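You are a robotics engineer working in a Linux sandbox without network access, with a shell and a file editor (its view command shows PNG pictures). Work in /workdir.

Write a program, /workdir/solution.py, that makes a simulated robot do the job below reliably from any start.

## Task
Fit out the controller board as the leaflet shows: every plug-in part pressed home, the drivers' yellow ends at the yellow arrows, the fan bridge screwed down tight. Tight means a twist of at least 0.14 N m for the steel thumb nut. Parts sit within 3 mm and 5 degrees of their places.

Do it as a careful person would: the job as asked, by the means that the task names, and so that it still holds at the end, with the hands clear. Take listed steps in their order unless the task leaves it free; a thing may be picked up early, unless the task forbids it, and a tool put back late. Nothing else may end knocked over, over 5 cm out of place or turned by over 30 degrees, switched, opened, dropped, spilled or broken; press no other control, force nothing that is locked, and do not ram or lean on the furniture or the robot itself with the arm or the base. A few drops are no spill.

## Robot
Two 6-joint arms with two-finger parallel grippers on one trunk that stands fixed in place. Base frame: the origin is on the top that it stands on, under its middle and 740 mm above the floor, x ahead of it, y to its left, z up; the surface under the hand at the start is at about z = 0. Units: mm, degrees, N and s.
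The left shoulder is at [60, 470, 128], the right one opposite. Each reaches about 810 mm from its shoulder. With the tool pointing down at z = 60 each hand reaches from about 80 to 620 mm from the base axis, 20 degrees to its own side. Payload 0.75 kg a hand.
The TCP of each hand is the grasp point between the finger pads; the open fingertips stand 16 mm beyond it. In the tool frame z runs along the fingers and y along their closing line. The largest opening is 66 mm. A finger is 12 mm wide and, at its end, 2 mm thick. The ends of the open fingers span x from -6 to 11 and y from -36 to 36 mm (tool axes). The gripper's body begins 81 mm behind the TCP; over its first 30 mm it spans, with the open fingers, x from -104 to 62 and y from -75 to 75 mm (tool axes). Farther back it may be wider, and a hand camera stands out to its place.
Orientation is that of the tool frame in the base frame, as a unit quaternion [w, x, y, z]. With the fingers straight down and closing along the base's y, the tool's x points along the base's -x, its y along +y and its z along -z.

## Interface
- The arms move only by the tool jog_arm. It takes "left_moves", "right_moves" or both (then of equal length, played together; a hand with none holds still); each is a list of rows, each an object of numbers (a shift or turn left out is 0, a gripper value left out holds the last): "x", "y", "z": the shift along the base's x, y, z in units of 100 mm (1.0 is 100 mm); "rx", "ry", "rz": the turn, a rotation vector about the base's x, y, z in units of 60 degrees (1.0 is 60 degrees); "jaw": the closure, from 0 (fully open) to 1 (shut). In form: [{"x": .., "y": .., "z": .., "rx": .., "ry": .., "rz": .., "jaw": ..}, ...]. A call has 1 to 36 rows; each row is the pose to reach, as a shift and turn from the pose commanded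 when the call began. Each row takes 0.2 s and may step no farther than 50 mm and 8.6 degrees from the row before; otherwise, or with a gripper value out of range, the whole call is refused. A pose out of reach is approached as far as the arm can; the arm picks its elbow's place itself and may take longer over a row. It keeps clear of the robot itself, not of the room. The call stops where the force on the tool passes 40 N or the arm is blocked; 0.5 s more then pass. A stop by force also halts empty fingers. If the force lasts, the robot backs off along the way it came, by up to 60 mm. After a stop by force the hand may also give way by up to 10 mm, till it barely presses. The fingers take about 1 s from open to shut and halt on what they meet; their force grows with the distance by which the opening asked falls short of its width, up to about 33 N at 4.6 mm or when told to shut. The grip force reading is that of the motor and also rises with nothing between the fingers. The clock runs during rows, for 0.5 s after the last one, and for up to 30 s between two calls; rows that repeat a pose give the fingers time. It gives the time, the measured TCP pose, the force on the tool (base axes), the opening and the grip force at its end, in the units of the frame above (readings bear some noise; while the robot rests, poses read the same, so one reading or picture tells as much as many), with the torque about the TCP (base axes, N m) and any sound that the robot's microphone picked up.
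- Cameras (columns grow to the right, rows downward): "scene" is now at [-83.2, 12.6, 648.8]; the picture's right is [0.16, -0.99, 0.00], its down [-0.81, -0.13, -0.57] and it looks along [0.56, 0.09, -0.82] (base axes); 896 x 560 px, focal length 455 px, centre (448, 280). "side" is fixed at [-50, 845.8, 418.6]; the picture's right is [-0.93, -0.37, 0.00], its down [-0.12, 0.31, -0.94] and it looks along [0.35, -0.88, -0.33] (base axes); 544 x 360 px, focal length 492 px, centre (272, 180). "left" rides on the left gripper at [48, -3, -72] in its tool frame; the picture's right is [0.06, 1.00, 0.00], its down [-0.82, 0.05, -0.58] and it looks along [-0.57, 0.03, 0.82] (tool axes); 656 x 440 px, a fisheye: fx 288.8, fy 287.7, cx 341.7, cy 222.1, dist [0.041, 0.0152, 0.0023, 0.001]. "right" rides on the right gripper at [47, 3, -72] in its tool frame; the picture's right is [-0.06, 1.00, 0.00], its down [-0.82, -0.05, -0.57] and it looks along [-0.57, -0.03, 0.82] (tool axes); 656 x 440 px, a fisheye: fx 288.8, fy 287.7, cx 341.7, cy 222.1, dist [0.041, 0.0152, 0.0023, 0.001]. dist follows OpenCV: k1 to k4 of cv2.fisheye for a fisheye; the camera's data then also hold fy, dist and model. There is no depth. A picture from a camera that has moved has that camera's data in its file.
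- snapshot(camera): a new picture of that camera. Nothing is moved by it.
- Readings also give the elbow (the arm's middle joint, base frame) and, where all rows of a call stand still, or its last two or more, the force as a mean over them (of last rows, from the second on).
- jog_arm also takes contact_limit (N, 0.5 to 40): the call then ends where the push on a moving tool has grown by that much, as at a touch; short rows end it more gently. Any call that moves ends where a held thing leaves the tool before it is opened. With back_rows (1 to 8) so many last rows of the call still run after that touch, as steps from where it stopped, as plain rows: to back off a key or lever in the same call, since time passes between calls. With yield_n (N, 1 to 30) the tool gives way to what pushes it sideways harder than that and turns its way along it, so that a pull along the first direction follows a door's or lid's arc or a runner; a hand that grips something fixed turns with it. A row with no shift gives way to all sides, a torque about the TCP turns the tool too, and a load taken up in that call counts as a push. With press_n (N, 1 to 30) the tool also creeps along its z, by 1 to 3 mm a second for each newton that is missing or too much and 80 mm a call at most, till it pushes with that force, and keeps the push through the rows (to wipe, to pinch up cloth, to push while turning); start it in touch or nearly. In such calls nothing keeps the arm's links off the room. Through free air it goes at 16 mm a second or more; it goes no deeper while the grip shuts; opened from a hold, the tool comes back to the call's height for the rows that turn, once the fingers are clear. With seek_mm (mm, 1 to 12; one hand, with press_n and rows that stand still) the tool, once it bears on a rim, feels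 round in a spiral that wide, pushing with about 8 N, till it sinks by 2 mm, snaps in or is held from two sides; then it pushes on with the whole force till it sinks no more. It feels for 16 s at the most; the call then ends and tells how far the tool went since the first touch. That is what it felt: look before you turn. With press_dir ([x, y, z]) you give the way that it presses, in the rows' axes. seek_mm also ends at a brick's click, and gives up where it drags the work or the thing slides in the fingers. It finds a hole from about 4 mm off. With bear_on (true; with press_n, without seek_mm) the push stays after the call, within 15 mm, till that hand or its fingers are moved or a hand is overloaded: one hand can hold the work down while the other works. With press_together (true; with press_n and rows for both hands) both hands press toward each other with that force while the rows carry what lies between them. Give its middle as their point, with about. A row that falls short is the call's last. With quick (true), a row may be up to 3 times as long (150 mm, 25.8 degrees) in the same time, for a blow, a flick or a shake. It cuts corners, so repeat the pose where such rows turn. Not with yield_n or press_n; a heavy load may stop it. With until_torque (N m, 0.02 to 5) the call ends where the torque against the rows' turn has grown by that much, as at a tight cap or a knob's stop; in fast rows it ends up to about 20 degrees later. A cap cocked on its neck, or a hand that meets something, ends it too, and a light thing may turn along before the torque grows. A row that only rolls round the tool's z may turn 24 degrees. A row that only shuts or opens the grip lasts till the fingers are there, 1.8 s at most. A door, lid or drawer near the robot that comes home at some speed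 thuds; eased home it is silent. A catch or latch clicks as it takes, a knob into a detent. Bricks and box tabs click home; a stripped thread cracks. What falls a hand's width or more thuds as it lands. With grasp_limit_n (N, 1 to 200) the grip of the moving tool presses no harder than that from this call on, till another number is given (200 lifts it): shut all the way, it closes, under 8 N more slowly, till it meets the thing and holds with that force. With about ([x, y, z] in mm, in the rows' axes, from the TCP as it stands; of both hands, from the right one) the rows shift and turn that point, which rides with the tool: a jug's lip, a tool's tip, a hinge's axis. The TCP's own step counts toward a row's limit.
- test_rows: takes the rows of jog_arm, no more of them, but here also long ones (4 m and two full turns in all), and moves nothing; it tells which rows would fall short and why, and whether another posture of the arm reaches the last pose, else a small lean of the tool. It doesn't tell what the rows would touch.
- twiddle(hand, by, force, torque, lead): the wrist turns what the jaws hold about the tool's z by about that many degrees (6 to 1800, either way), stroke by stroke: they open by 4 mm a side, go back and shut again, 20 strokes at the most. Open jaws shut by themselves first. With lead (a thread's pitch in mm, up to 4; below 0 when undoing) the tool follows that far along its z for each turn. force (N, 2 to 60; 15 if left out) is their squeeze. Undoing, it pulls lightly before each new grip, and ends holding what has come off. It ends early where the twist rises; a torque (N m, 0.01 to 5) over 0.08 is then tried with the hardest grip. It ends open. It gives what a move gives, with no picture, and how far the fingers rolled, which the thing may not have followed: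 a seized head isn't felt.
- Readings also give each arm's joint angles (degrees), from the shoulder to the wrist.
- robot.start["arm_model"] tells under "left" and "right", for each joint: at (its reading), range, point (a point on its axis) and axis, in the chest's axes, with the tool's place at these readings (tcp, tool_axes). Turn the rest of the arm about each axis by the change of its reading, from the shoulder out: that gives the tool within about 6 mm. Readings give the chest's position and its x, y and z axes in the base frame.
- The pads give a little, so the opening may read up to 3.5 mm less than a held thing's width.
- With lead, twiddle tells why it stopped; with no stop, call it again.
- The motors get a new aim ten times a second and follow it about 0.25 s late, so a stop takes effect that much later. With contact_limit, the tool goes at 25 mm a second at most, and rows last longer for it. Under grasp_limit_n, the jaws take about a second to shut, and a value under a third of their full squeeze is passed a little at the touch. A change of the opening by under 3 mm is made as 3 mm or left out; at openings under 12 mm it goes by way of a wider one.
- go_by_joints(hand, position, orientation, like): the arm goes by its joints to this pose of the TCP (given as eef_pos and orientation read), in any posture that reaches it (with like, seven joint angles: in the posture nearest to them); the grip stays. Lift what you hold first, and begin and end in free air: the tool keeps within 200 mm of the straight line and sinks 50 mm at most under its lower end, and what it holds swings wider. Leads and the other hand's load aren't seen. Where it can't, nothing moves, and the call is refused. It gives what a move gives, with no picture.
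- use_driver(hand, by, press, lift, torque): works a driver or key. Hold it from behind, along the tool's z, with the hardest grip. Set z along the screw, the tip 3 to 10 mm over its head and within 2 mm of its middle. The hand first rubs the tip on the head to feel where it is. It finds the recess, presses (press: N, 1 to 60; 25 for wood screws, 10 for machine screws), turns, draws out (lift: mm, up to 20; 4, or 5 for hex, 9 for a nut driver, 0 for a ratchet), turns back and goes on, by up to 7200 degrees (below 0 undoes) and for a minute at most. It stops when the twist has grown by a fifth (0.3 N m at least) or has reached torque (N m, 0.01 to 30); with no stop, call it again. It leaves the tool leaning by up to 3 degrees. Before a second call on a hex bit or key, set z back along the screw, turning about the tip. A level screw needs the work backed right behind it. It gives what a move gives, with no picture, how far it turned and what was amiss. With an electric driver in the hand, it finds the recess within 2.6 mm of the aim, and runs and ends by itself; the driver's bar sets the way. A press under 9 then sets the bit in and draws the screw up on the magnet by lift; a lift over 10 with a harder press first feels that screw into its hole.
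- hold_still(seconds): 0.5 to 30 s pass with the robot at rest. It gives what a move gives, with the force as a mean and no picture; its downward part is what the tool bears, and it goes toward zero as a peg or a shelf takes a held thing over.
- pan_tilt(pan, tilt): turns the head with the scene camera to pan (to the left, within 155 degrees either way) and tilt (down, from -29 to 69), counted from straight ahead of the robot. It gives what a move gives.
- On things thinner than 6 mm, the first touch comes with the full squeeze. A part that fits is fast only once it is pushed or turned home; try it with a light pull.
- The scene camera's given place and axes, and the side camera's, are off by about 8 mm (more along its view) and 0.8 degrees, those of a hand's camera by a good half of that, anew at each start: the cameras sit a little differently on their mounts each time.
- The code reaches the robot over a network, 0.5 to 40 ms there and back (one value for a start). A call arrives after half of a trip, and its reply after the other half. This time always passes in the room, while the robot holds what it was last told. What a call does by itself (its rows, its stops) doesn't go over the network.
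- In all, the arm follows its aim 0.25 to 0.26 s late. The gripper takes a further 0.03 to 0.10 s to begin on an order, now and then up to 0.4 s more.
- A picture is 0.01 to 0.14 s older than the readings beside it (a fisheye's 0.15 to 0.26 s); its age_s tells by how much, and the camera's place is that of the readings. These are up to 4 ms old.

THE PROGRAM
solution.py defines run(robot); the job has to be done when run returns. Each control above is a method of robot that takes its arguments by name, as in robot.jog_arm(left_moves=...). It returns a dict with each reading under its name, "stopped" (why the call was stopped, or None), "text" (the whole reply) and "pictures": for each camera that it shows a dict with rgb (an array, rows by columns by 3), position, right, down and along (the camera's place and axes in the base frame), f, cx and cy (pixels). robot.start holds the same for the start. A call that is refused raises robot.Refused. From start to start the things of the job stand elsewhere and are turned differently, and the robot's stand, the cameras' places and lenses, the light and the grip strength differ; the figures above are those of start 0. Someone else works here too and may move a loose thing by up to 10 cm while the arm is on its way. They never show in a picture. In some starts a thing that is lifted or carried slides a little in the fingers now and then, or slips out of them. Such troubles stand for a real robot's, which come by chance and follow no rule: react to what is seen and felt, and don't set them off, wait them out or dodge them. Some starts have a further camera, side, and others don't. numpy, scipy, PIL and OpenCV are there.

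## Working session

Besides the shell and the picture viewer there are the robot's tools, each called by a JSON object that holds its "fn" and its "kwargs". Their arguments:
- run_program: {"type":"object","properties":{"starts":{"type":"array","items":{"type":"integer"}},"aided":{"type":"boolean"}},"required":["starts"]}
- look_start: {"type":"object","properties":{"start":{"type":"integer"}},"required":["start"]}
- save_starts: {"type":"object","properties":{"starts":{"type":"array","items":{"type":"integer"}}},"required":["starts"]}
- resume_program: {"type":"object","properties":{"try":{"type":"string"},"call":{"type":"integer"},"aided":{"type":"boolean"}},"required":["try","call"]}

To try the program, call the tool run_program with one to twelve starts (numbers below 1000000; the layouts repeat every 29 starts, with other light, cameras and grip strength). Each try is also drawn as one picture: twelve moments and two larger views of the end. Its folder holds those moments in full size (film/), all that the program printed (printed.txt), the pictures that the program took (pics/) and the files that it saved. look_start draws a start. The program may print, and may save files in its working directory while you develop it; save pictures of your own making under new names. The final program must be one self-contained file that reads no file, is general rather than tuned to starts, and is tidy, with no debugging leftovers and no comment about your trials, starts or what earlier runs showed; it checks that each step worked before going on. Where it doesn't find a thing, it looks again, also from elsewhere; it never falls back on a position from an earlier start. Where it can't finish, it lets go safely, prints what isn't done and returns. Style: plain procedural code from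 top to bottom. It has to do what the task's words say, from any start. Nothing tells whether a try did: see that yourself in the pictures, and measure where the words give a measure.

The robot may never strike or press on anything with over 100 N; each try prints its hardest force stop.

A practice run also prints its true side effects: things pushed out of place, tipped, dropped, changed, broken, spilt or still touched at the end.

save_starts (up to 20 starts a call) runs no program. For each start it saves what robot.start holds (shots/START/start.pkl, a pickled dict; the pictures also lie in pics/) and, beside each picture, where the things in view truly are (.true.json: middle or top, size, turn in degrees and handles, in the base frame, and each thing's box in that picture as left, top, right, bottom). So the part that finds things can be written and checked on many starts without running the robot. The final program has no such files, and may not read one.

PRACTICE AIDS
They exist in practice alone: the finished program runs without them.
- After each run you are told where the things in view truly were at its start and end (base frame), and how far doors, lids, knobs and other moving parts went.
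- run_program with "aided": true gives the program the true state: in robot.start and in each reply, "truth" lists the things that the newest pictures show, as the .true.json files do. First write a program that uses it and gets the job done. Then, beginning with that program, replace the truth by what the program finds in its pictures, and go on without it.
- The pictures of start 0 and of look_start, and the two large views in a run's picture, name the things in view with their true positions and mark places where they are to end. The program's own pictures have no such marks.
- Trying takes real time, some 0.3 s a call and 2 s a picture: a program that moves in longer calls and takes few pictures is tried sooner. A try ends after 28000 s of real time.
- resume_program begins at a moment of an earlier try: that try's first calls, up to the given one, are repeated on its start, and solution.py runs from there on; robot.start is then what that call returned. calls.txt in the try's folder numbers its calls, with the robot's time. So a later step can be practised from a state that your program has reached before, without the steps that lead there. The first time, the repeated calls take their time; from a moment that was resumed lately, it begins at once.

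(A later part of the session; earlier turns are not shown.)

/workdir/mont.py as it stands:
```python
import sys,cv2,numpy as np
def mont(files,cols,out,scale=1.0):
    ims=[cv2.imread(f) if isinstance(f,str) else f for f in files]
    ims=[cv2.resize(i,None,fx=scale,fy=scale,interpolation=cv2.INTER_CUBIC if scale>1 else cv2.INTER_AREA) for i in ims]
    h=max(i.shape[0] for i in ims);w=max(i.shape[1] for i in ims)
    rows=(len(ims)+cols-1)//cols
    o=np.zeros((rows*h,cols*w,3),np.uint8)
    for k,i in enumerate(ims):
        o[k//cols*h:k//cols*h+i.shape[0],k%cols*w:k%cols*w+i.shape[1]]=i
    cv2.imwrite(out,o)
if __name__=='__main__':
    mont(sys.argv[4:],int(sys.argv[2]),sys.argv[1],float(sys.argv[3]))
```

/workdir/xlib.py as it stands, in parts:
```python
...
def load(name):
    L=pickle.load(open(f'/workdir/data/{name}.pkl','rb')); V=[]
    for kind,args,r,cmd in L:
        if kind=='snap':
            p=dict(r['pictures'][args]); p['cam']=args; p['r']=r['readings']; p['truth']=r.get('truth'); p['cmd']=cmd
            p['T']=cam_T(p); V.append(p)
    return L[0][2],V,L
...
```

View /workdir/v/m1.png

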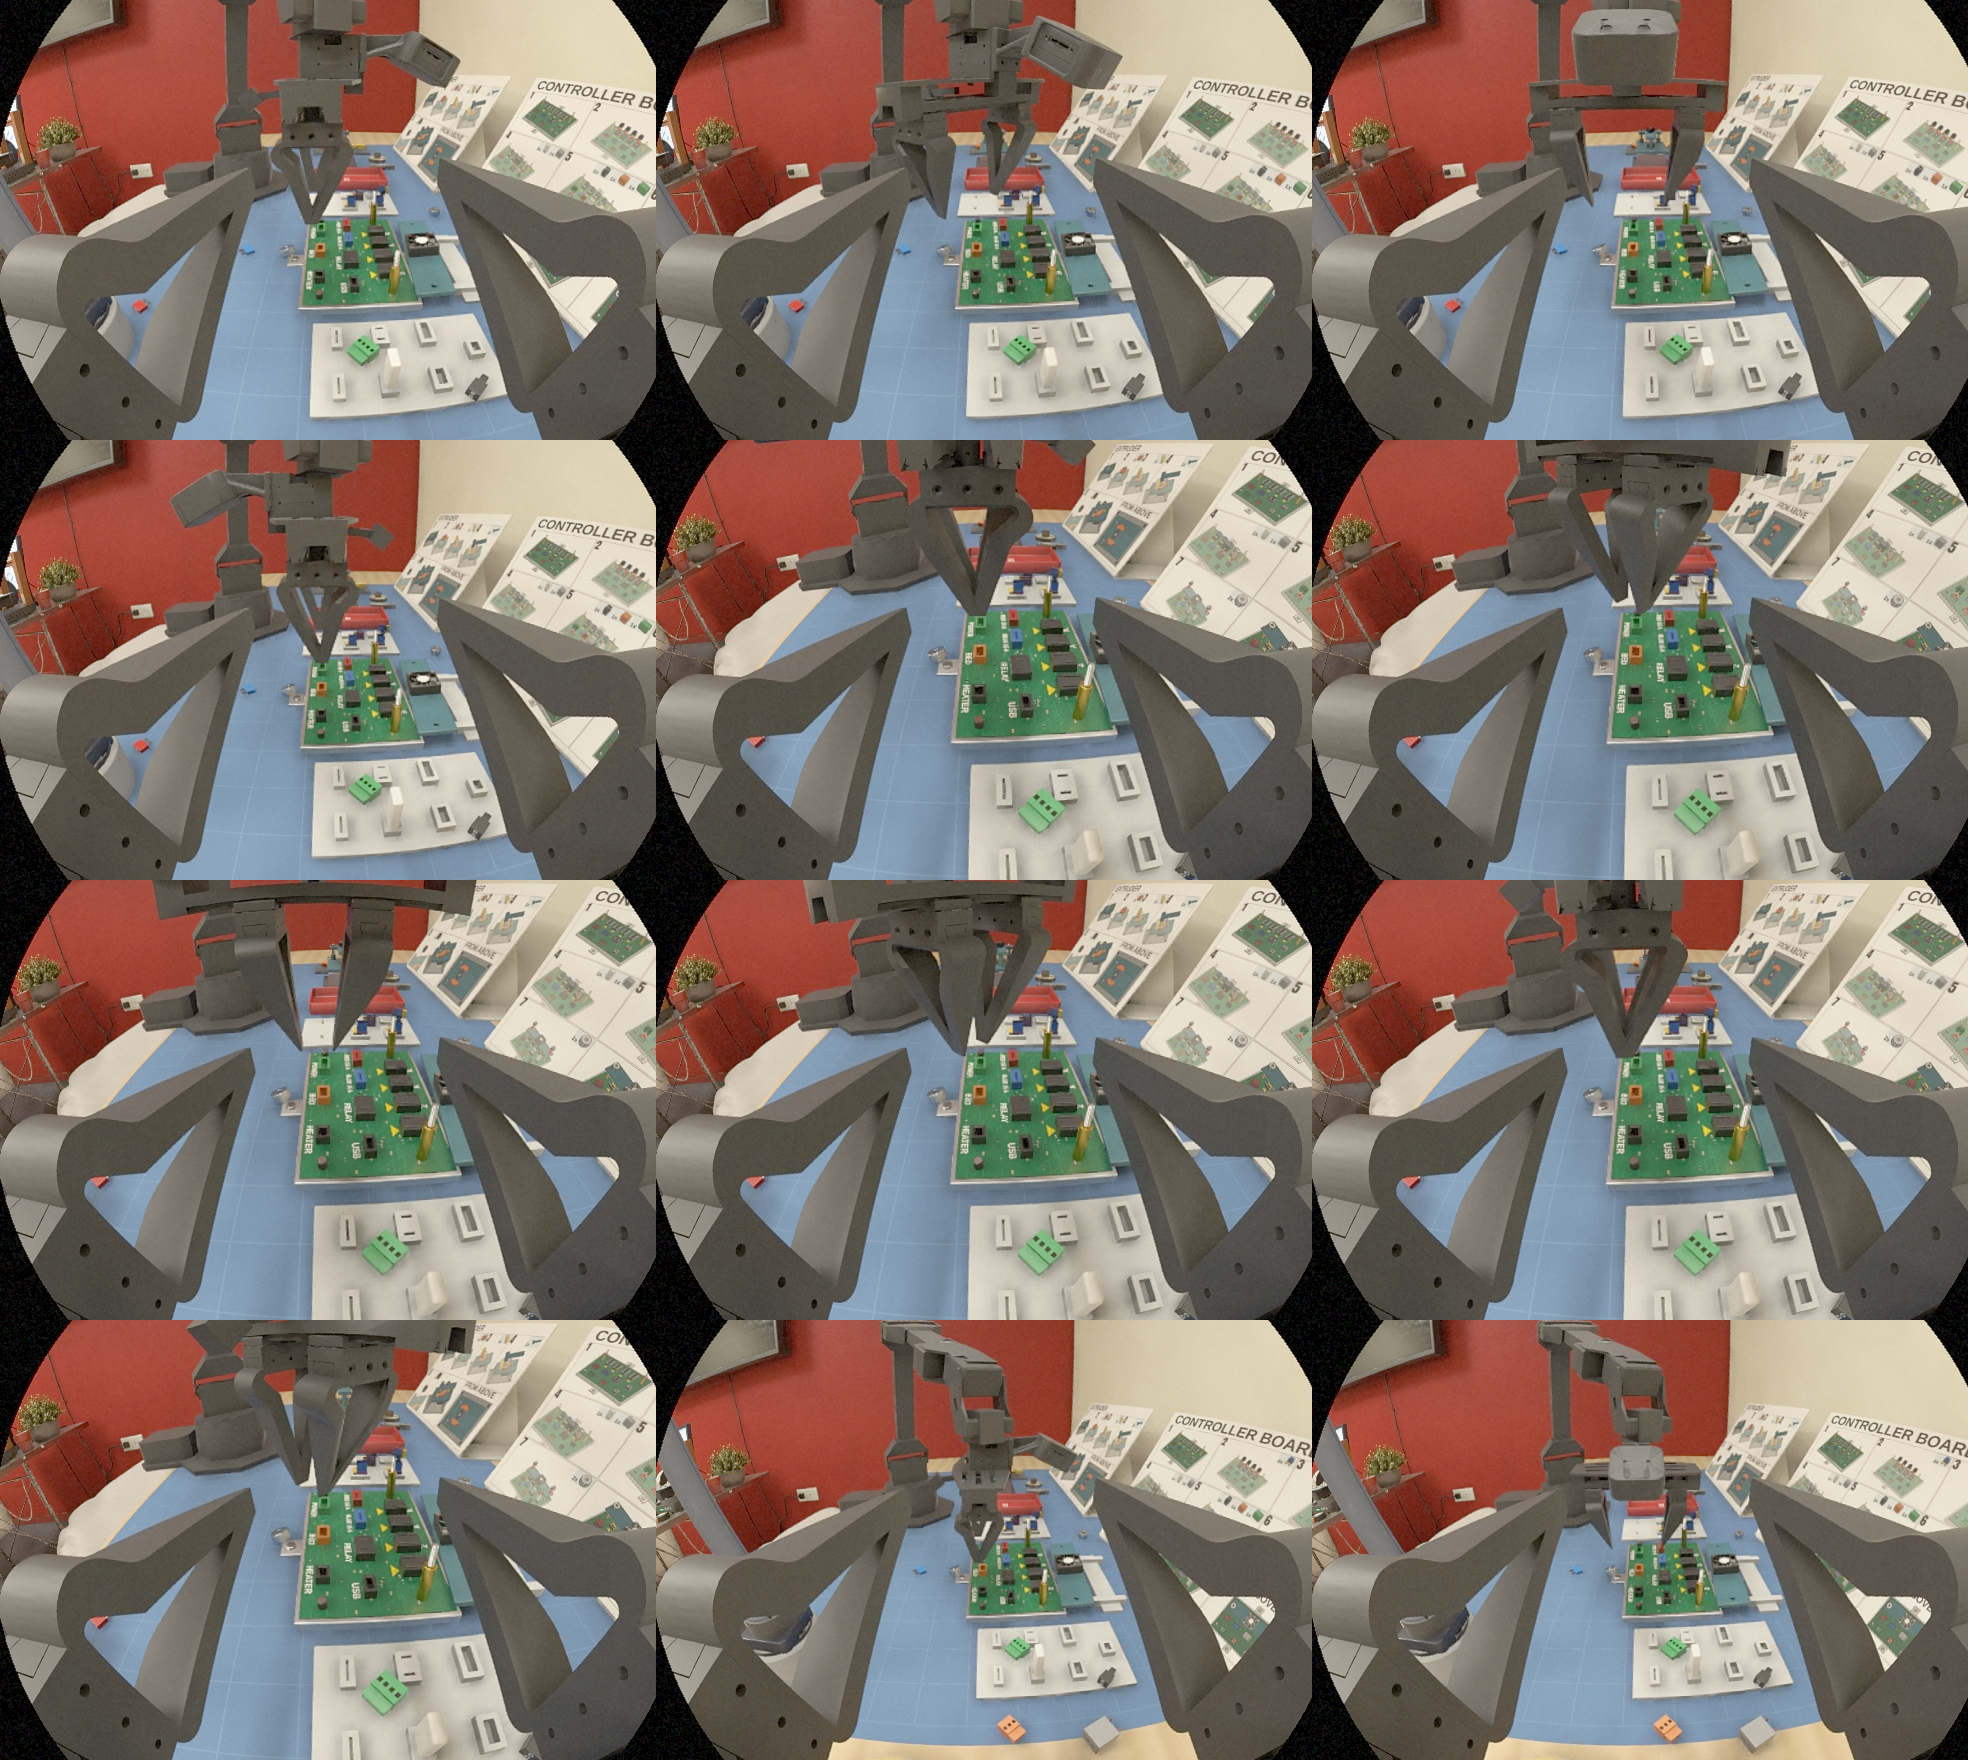

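View /workdir/v/m2.png

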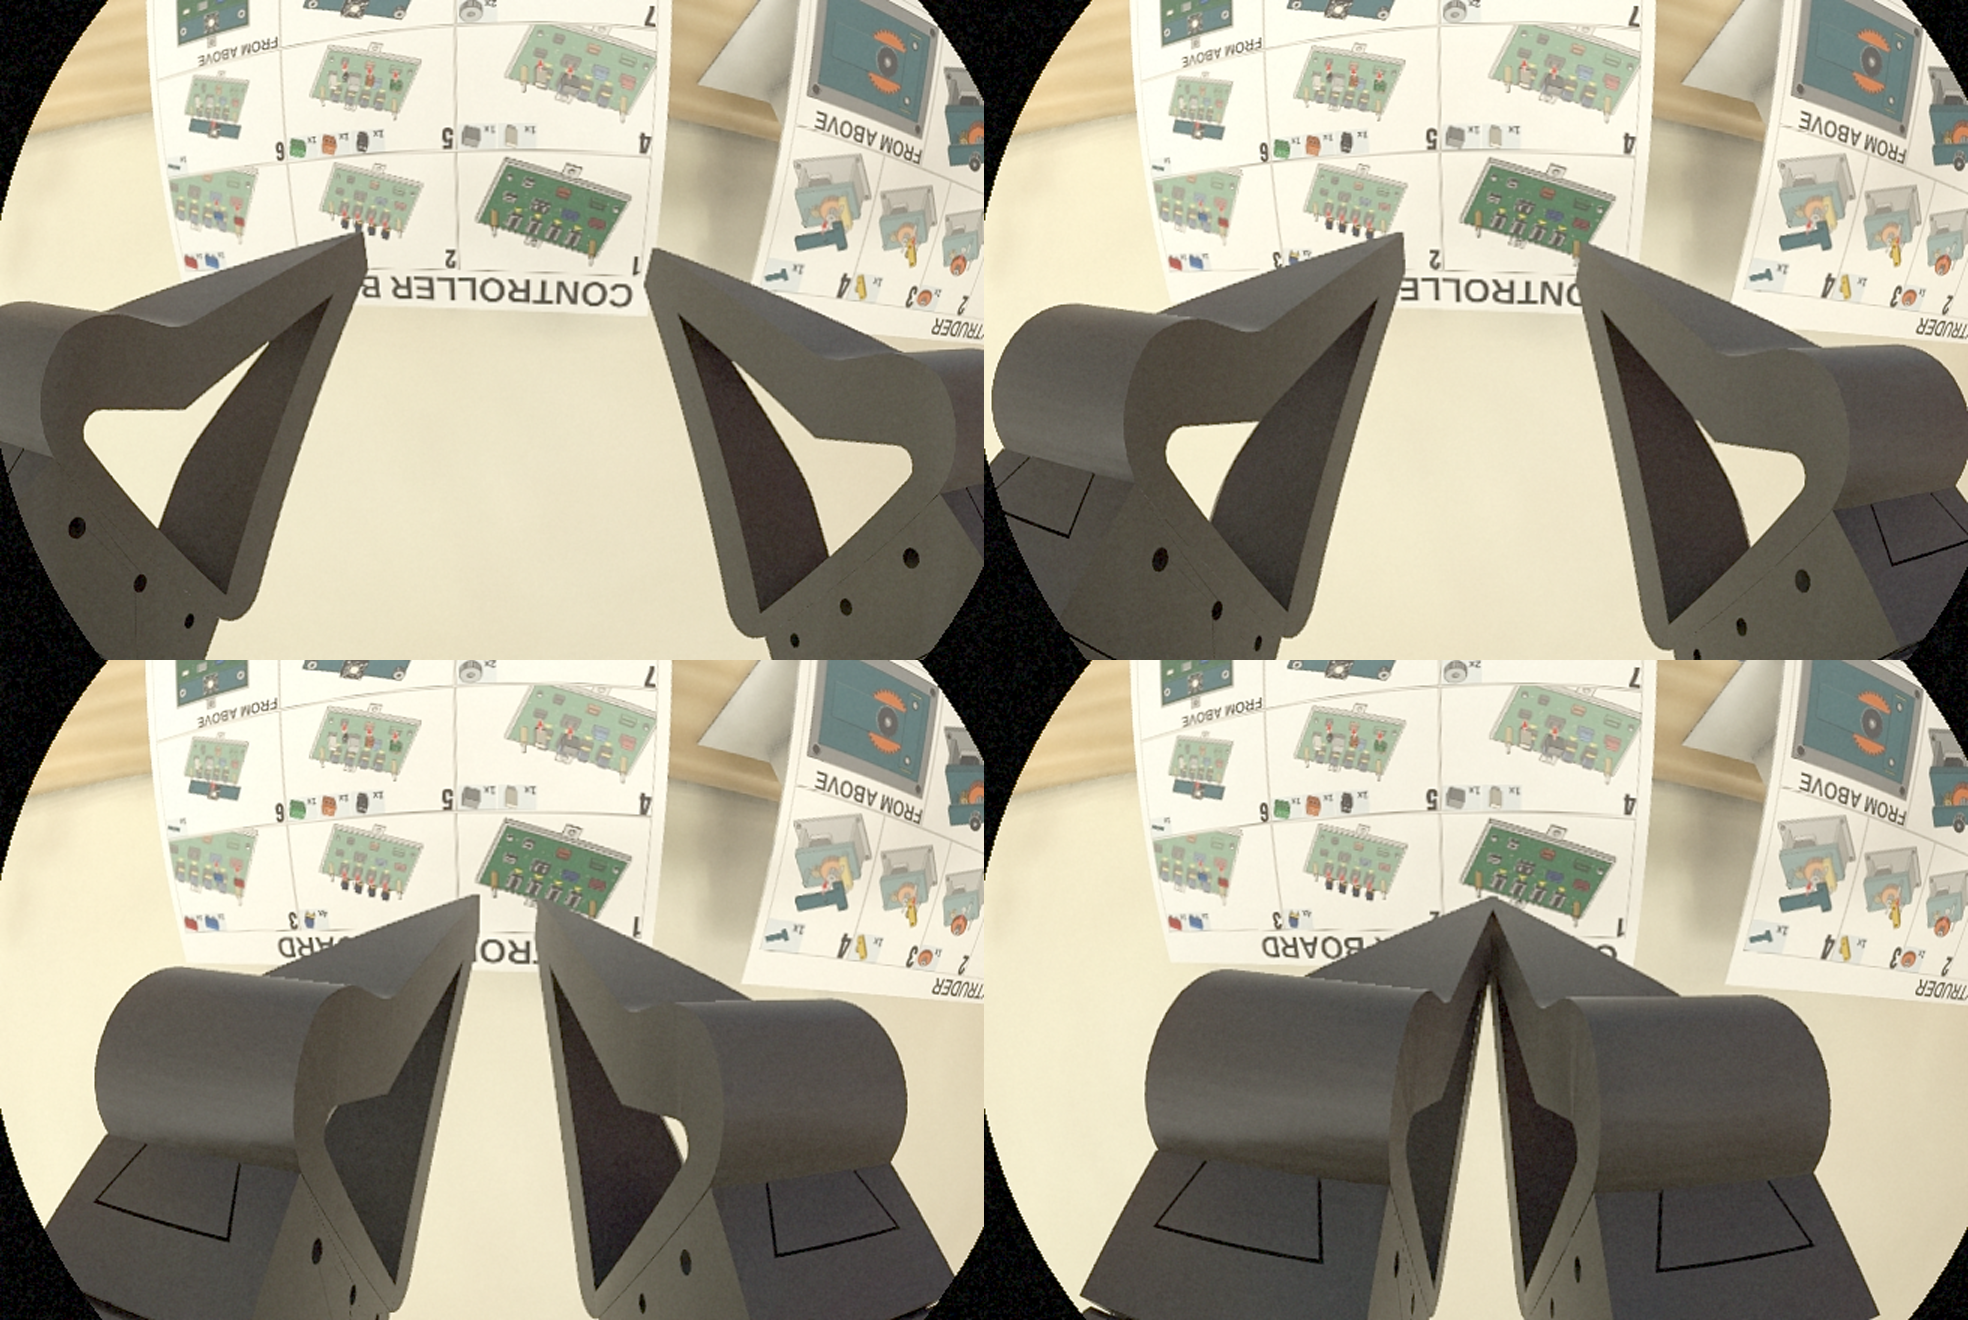

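```bash
cd /workdir; mkdir -p src; cat > src/a_geometry.py <<'E'
from types import SimpleNamespace as Record

import cv2
import numpy as np
from scipy.spatial.transform import Rotation

cv2.setNumThreads(1)
norm = np.linalg.norm
inverse = np.linalg.inv
X, Y, Z = np.eye(3)


# ---------------------------------------------------------------- poses

def pose(turn=np.eye(3), place=(0, 0, 0)):
    matrix = np.eye(4)
    matrix[:3, :3] = turn
    matrix[:3, 3] = place
    return matrix


def shift(x, y, z):
    return pose(place=(x, y, z))


def turn_by(vector):
    return cv2.Rodrigues(np.asarray(vector, float))[0]


def turn_about(axis, degrees):
    return turn_by(np.radians(degrees) * np.asarray(axis, float))


def turn_vector(turn):
    return Rotation.from_matrix(turn[:3, :3]).as_rotvec()


def angle_between(a, b):
    """The angle in degrees between the turns of two poses."""
    return np.degrees(np.arccos(np.clip((np.sum(a[:3, :3] * b[:3, :3]) - 1) / 2, -1, 1)))


def distance(a, b):
    return norm(a[:3, 3] - b[:3, 3])


def unit(vector):
    vector = np.asarray(vector, float)
    return vector / (norm(vector, axis=-1, keepdims=True) + 1e-12)


def frame(z, x):
    """The turn whose z axis lies along z and whose x axis lies nearest to x."""
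    z = unit(z)
    x = unit(x - z * (np.asarray(x) @ z))
    return np.array([x, np.cross(z, x), z]).T


def carry(matrix, points):
    return np.asarray(points, float) @ matrix[:3, :3].T + matrix[:3, 3]


def nudged(matrix, step):
    """A pose shifted by step[:3] and turned in place by the rotation vector step[3:]."""
    return pose(turn_by(step[3:]) @ matrix[:3, :3], matrix[:3, 3] + step[:3])


def step_between(a, b):
    return np.r_[b[:3, 3] - a[:3, 3], turn_vector(b[:3, :3] @ a[:3, :3].T)]


# ---------------------------------------------------------------- shapes made of convex solids

def loft(lower, upper, paint, role="solid"):
    """A convex solid between two polygons. A "mark" is only seen, a "hull" is only touched."""
    return Record(lower=np.array(lower, float), upper=np.array(upper, float), paint=paint, role=role)


def box(xs, ys, zs, paint, role="solid"):
    corners = [(xs[0], ys[0]), (xs[1], ys[0]), (xs[1], ys[1]), (xs[0], ys[1])]
    return prism(corners, zs, paint, role)


def block(x, y, length, width, zs, paint, role="solid"):
    return box((x - length / 2, x + length / 2), (y - width / 2, y + width / 2), zs, paint, role)


def prism(corners, zs, paint, role="solid"):
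    return loft([(*c, zs[0]) for c in corners], [(*c, zs[1]) for c in corners], paint, role)


def cylinder(x, y, radius, zs, paint, role="solid", sides=12):
    angles = np.arange(sides) * 2 * np.pi / sides
    radius *= 1 + (np.pi / sides) ** 2 / 3
    return prism(np.c_[x + radius * np.cos(angles), y + radius * np.sin(angles)], zs, paint, role)


def solid_faces(solid):
    """The faces (as corner lists) and the edges (ends, the two faces, whether rounded) of a solid."""
    low, up, count = solid.lower, solid.upper, len(solid.lower)
    faces, edges = [low, up], []
    for i in range(count):
        k = (i + 1) % count
        faces.append(np.array([low[i], low[k], up[k], up[i]]))
        edges += [(low[i], low[k], 0, 2 + i, False), (up[i], up[k], 1, 2 + i, False),
                  (low[k], up[k], 2 + i, 2 + k, count > 6)]
    return faces, edges


def planes_of(solids):
    """The bounding planes of solids, padded to one row of equal length for each solid."""
    rows = []
    for solid in solids:
        middle = (solid.lower.mean(0) + solid.upper.mean(0)) / 2
        row = []
        for face in solid_faces(solid)[0]:
            normal = unit(np.cross(face - face[0], np.roll(face, -1, 0) - face[0]).sum(0))
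            normal *= np.sign(normal @ (face.mean(0) - middle))
            row.append(np.r_[normal, normal @ face.mean(0)])
        rows.append(row)
    longest = max(map(len, rows))
    corners = [np.r_[s.lower, s.upper] for s in solids]
    middles = np.array([(c.min(0) + c.max(0)) / 2 for c in corners])
    return Record(planes=np.array([row + row[-1:] * (longest - len(row)) for row in rows], np.float32),
                  middles=middles, radii=np.array([norm(c - m, axis=1).max() for c, m in zip(corners, middles)]))


def face_samples(face, spacing):
    """Points spread evenly over a face, and the area that each stands for."""
    if len(face) == 4:
        u, v = (max(1, round(norm(face[k] - face[0]) / spacing)) for k in (1, 3))
        a, b = np.meshgrid((np.arange(u) + 0.5) / u, (np.arange(v) + 0.5) / v)
        a, b = a.reshape(-1, 1), b.reshape(-1, 1)
        points = (1 - b) * ((1 - a) * face[0] + a * face[1]) + b * ((1 - a) * face[3] + a * face[2])
    else:
        middle = face.mean(0)
        rings = max(1, round(norm(face[0] - middle) / spacing))
        points = np.concatenate([middle + np.sqrt((k + 0.5) / rings) * (face - middle) for k in range(rings)])
    area = norm(np.cross(face - face[0], np.roll(face, -1, 0) - face[0]).sum(0)) / 2
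    return points, np.full(len(points), area / len(points))


def clearance(bounds, points):
    """About how far each point lies outside the nearest solid; below zero inside."""
    planes = bounds.planes
    heights = np.asarray(points, np.float32) @ planes[:, :, :3].reshape(-1, 3).T - planes[:, :, 3].ravel()
    return heights.reshape(len(points), *planes.shape[:2]).max(2).min(1)


def make_shape(solids, spacing):
    """Gathers solids into a shape, with samples of its edges about spacing apart."""
    seen = [s for s in solids if s.role != "hull"]
    firm = [s for s in solids if s.role != "mark"]
    shape = Record(solids=seen, firm=firm, seen=planes_of(seen), bulk=planes_of(firm),
                   paints=np.array([PAINT_NAMES.index(s.paint) for s in seen]),
                   corners=np.concatenate([np.r_[s.lower, s.upper] for s in firm]))
    rows = []
    for index, solid in enumerate(seen):
        for a, b, face_a, face_b, rounded in solid_faces(solid)[1]:
            length = norm(b - a)
            if length > 0.4:
                count = max(1, round(length / spacing))
                for k in range(count):
                    rows.append([*(a + (b - a) * (k + 0.5) / count), *unit(b - a), length / count,
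                                 index, face_a, face_b, rounded])
    rows = np.array(rows)
    rows = rows[clearance(shape.seen, rows[:, :3]) > -0.02]
    shape.edges = Record(points=rows[:, :3], tangents=rows[:, 3:6], lengths=rows[:, 6], solids=rows[:, 7].astype(int),
                         faces=rows[:, 8:10].astype(int), rounded=rows[:, 10] > 0)
    return shape


def cast(bounds, eye, rays):
    """Where unit rays from the eye first meet the solids: range, solid and face (inf, -1, 0 for a miss)."""
    offsets = (bounds.middles - eye).astype(np.float32)
    rays = rays.astype(np.float32)
    along = rays @ offsets.T
    ray, solid = np.nonzero(np.sum(offsets ** 2, 1) - along * np.abs(along) < bounds.radii ** 2)
    ranges, solids, faces = np.full(len(rays), np.inf), np.full(len(rays), -1), np.zeros(len(rays), int)
    slope = np.einsum("nfk,nk->nf", bounds.planes[solid, :, :3], rays[ray]) + 1e-9
    reach = (bounds.planes[:, :, 3] - bounds.planes[:, :, :3] @ eye).astype(np.float32)[solid] / slope
    entries = np.where(slope < 0, reach, -np.inf)
    face = entries.argmax(1)
    entry = entries[np.arange(len(face)), face]
    hit = np.nonzero((entry > 0) & (entry < np.where(slope > 0, reach, np.inf).min(1)))[0]
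    hit = hit[np.argsort(-entry[hit])]
    ranges[ray[hit]], solids[ray[hit]], faces[ray[hit]] = entry[hit], solid[hit], face[hit]
    return ranges, solids, faces


# ---------------------------------------------------------------- cameras

def project(lens, points):
    """Pixels of points given in a camera's frame."""
    radius = np.hypot(points[..., 0], points[..., 1]) + 1e-9
    if lens.dist is None:
        scale = 1 / np.maximum(points[..., 2], 1e-3)
    else:
        angle = np.arctan2(radius, points[..., 2])
        scale = angle * np.polyval([*lens.dist[::-1], 1], np.minimum(angle, 1.6) ** 2) / radius
    return points[..., :2] * scale[..., None] * lens.focal + lens.centre


def pixel_rays(lens, pixels):
    flat = (np.asarray(pixels, float) - lens.centre) / lens.focal
    radius = norm(flat, axis=-1, keepdims=True) + 1e-9
    angle = np.arctan(radius) if lens.dist is None else radius
    if lens.dist is not None:
        for _ in range(12):
            angle = radius / np.polyval([*lens.dist[::-1], 1], angle ** 2)
    return np.concatenate([flat / radius * np.sin(angle), np.cos(angle)], -1)


def pixels_of(view, points):
    return project(view.lens, (points - view.pose[:3, 3]) @ view.pose[:3, :3])


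def sample(image, pixels, outside=0):
    """The image at pixels of any array shape, by linear interpolation."""
    flat = np.asarray(pixels, np.float32).reshape(-1, 2)
    count = len(flat)
    padded = np.zeros((count // 512 + 1, 512, 2), np.float32)
    padded.reshape(-1, 2)[:count] = flat
    values = cv2.remap(image, padded, None, cv2.INTER_LINEAR, borderValue=(outside,) * 4)
    return values.reshape(-1, *image.shape[2:])[:count].reshape(*np.shape(pixels)[:-1], *image.shape[2:])


def blur(image, sigma):
    return cv2.GaussianBlur(image, (0, 0), sigma)
E
cat > src/b_models.py <<'E'


# ---------------------------------------------------------------- the things of the job

PAINTS = {
    "mat": (72, 110, 156), "holder": (205, 202, 192), "pcb": (35, 105, 52), "steel": (200, 200, 198),
    "brass": (150, 130, 40), "yellow": (225, 185, 40), "socket": (62, 60, 58), "hole": (18, 17, 16),
    "red socket": (150, 45, 42), "blue socket": (55, 90, 165), "green socket": (50, 130, 55),
    "orange socket": (200, 100, 45), "teal": (50, 105, 110), "finger": (36, 34, 32), "black": (50, 48, 45),
    "navy": (35, 65, 135), "purple": (85, 40, 115), "gold": (170, 135, 55), "copper": (130, 80, 45),
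    "red": (205, 38, 32), "blue": (48, 115, 190), "green": (65, 165, 75), "orange": (220, 108, 45),
    "grey": (150, 148, 143), "cream": (225, 218, 200), "tray": (165, 28, 25), "paper": (230, 222, 205)}
PAINT_NAMES = list(PAINTS)
PAINT_COLOURS = np.array(list(PAINTS.values()), float)
SHINY = np.array([name in ("steel", "brass", "gold", "copper") for name in PAINTS])
E
cat > dev.py <<'E'
import os,sys,glob,pickle,time
os.environ['OPENBLAS_NUM_THREADS']='1'
for _f in sorted(glob.glob('/workdir/src/*.py')): exec(compile(open(_f).read(),_f,'exec'))
from mont import mont
np.set_printoptions(precision=2,suppress=True,linewidth=200)
def bgr(a): return np.ascontiguousarray(np.clip(a,0,255).astype(np.uint8)[...,::-1])
def ortho(v,x0,x1,y0,y1,z,s,T=np.eye(4),img=None):
    A,B=np.meshgrid(x0+(np.arange(int((x1-x0)*s))+.5)/s,y1-(np.arange(int((y1-y0)*s))+.5)/s)
    uv=pixels_of(v,carry(T,np.stack([A,B,np.full_like(A,z)],-1))).astype(np.float32)
    return cv2.remap(v.image if img is None else img,uv,None,cv2.INTER_CUBIC)
def old_views(name):
    L=pickle.load(open(f'/workdir/data/{name}.pkl','rb')); V=[]
    for kind,h,r,cmd in L:
        if kind=='snap':
            p=r['pictures'][h]; R=r['readings']
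            T=pose(Rotation.from_matrix(np.array([p['right'],p['down'],p['along']]).T).as_matrix(),p['position'])
            v=Record(image=p['rgb'].astype(np.float32),lens=Record(focal=np.array([p['f'],p.get('fy',p['f'])]),centre=np.array([p['cx'],p['cy']]),dist=p.get('dist')),pose=T.copy(),read=T,hand=h,aim=p.get('aim'),truth=r.get('truth'),cmd=cmd[h] if h in cmd else None)
            if h in('left','right'):
                w,x,y,z=R[h+'_orientation']; v.tool=pose(Rotation.from_quat([x,y,z,w]).as_matrix(),R[h+'_eef_pos']); v.q=np.array(R[h+'_joint angles'])[[0,1,3,4,5,6]]; v.gap=R[h+'_finger_gap']
            V.append(v)
    return L[0][2],V
E
cat > t_fing.py <<'E'
from dev import *
from scipy.optimize import least_squares
s,V=old_views('grip')
M=[inverse(v.tool)@v.read for v in V if v.hand=='left']
Ml=pose(Rotation.from_matrix([m[:3,:3] for m in M]).mean().as_matrix(),np.mean([m[:3,3] for m in M],0))
M=[inverse(v.tool)@v.read for v in V if v.hand=='right']
Mr=pose(Rotation.from_matrix([m[:3,:3] for m in M]).mean().as_matrix(),np.mean([m[:3,3] for m in M],0))
np.set_printoptions(precision=4); print(Ml,Mr,sep='\n'); np.set_printoptions(precision=2)
# hand-picked corners in the 1.5x montage
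F={'tipTopInner':{0:[(362,233),(655,249)],2:[(1403-984,233),(1580-984,244)],4:[(479,895-660),(540,899-660)]},
'tipBottom':{0:[(367,268),(645,285)],2:[(1405-984,270),(1578-984,282)],4:[(478,932-660),(537,936-660)]},
'windowTip':{0:[(334,293),(679,313)],2:[(1378-984,296),(1603-984,309)],4:[(463,961-660),(551,966-660)]},
'windowBase':{0:[(227,595)],2:[(1288-984,610),(1670-984,624)],4:[(396,1283-660),(596,1289-660)]},
'hole1':{0:[(77,527),(911,558)],2:[(1160-984,559),(1803-984,580)],4:[(317,1250-660),(686,1262-660)]},
'hole2':{0:[(140,583),(846,607)],2:[(1217-984,610),(1741-984,627)],4:[(353,1295-660),(643,1304-660)]},
'kink':{0:[(185,408),(815,438)],4:[(388,1093-660),(622,1104-660)]},
'bumpTop':{0:[(100,313),(890,352)],2:[(1180-984,317),(1770-984,346)],4:[(345,986-660),(680,1001-660)]},
'bumpOuter':{2:[(1050-984,304)],4:[(165,968-660),(835,996-660)],6:[(1215-984,970-660),(1760-984,996-660)]},
'valley':{0:[(180,326),(830,357)],2:[(1255-984,332),(1720-984,355)],4:[(387,998-660),(640,1011-660)]},
'mountOuter':{4:[(10,1290-660)],6:[(1081-984,1296-660),(1878-984,1315-660)]}}
def res(x,out=False):
    C=nudged(Ml,np.r_[0,x[0],0,x[1:4]]); r=[]
    for i,(k,obs) in enumerate(F.items()):
        P=x[4+3*i:7+3*i]
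        for vi,pts in obs.items():
            for sgn,uv in zip((-1,1),pts):
                p=np.array([P[0],sgn*(P[1]+V[vi].gap/2),P[2]])
                r+=list(project(V[0].lens,carry(inverse(C),p))-((np.array(uv)+.5)/1.5-.5))
    return np.r_[r,x[1:4]*100]
o=least_squares(res,np.r_[0,0,0,0,np.tile([0,2,-20],len(F))],loss='soft_l1')
print(o.x[0],np.degrees(o.x[1:4]),np.abs(o.fun).mean())
for i,k in enumerate(F): print(k,o.x[4+3*i:7+3*i])
E
python3 t_fing.py
```

```text
[[  0.0609  -0.8166  -0.574   47.5739]
 [  0.9981   0.0501   0.0345  -3.3325]
 [  0.0006  -0.575    0.8182 -71.0314]
 [  0.       0.       0.       1.    ]]
[[ -0.0597  -0.8164  -0.5744  48.2   ]
 [  0.9982  -0.0479  -0.0356   3.1376]
 [  0.0016  -0.5755   0.8178 -71.5828]
 [  0.       0.       0.       1.    ]]
2.281962144925801 [ 0.12 -0.    0.23] 1.2301119812648063
tipTopInner [10.98  0.17 17.89]
tipBottom [ 1.1   0.46 19.12]
windowTip [4.36 2.15 0.89]
windowBase [-15.8    7.62 -52.61]
hole1 [ 14.28   8.04 -59.58]
hole2 [  2.23   7.96 -59.59]
kink [ 12.49   6.18 -40.8 ]
bumpTop [ 28.85   6.79 -44.25]
bumpOuter [ 31.79  20.82 -47.2 ]
valley [ 21.42   6.28 -35.71]
mountOuter [ 29.05  18.23 -69.46]
```

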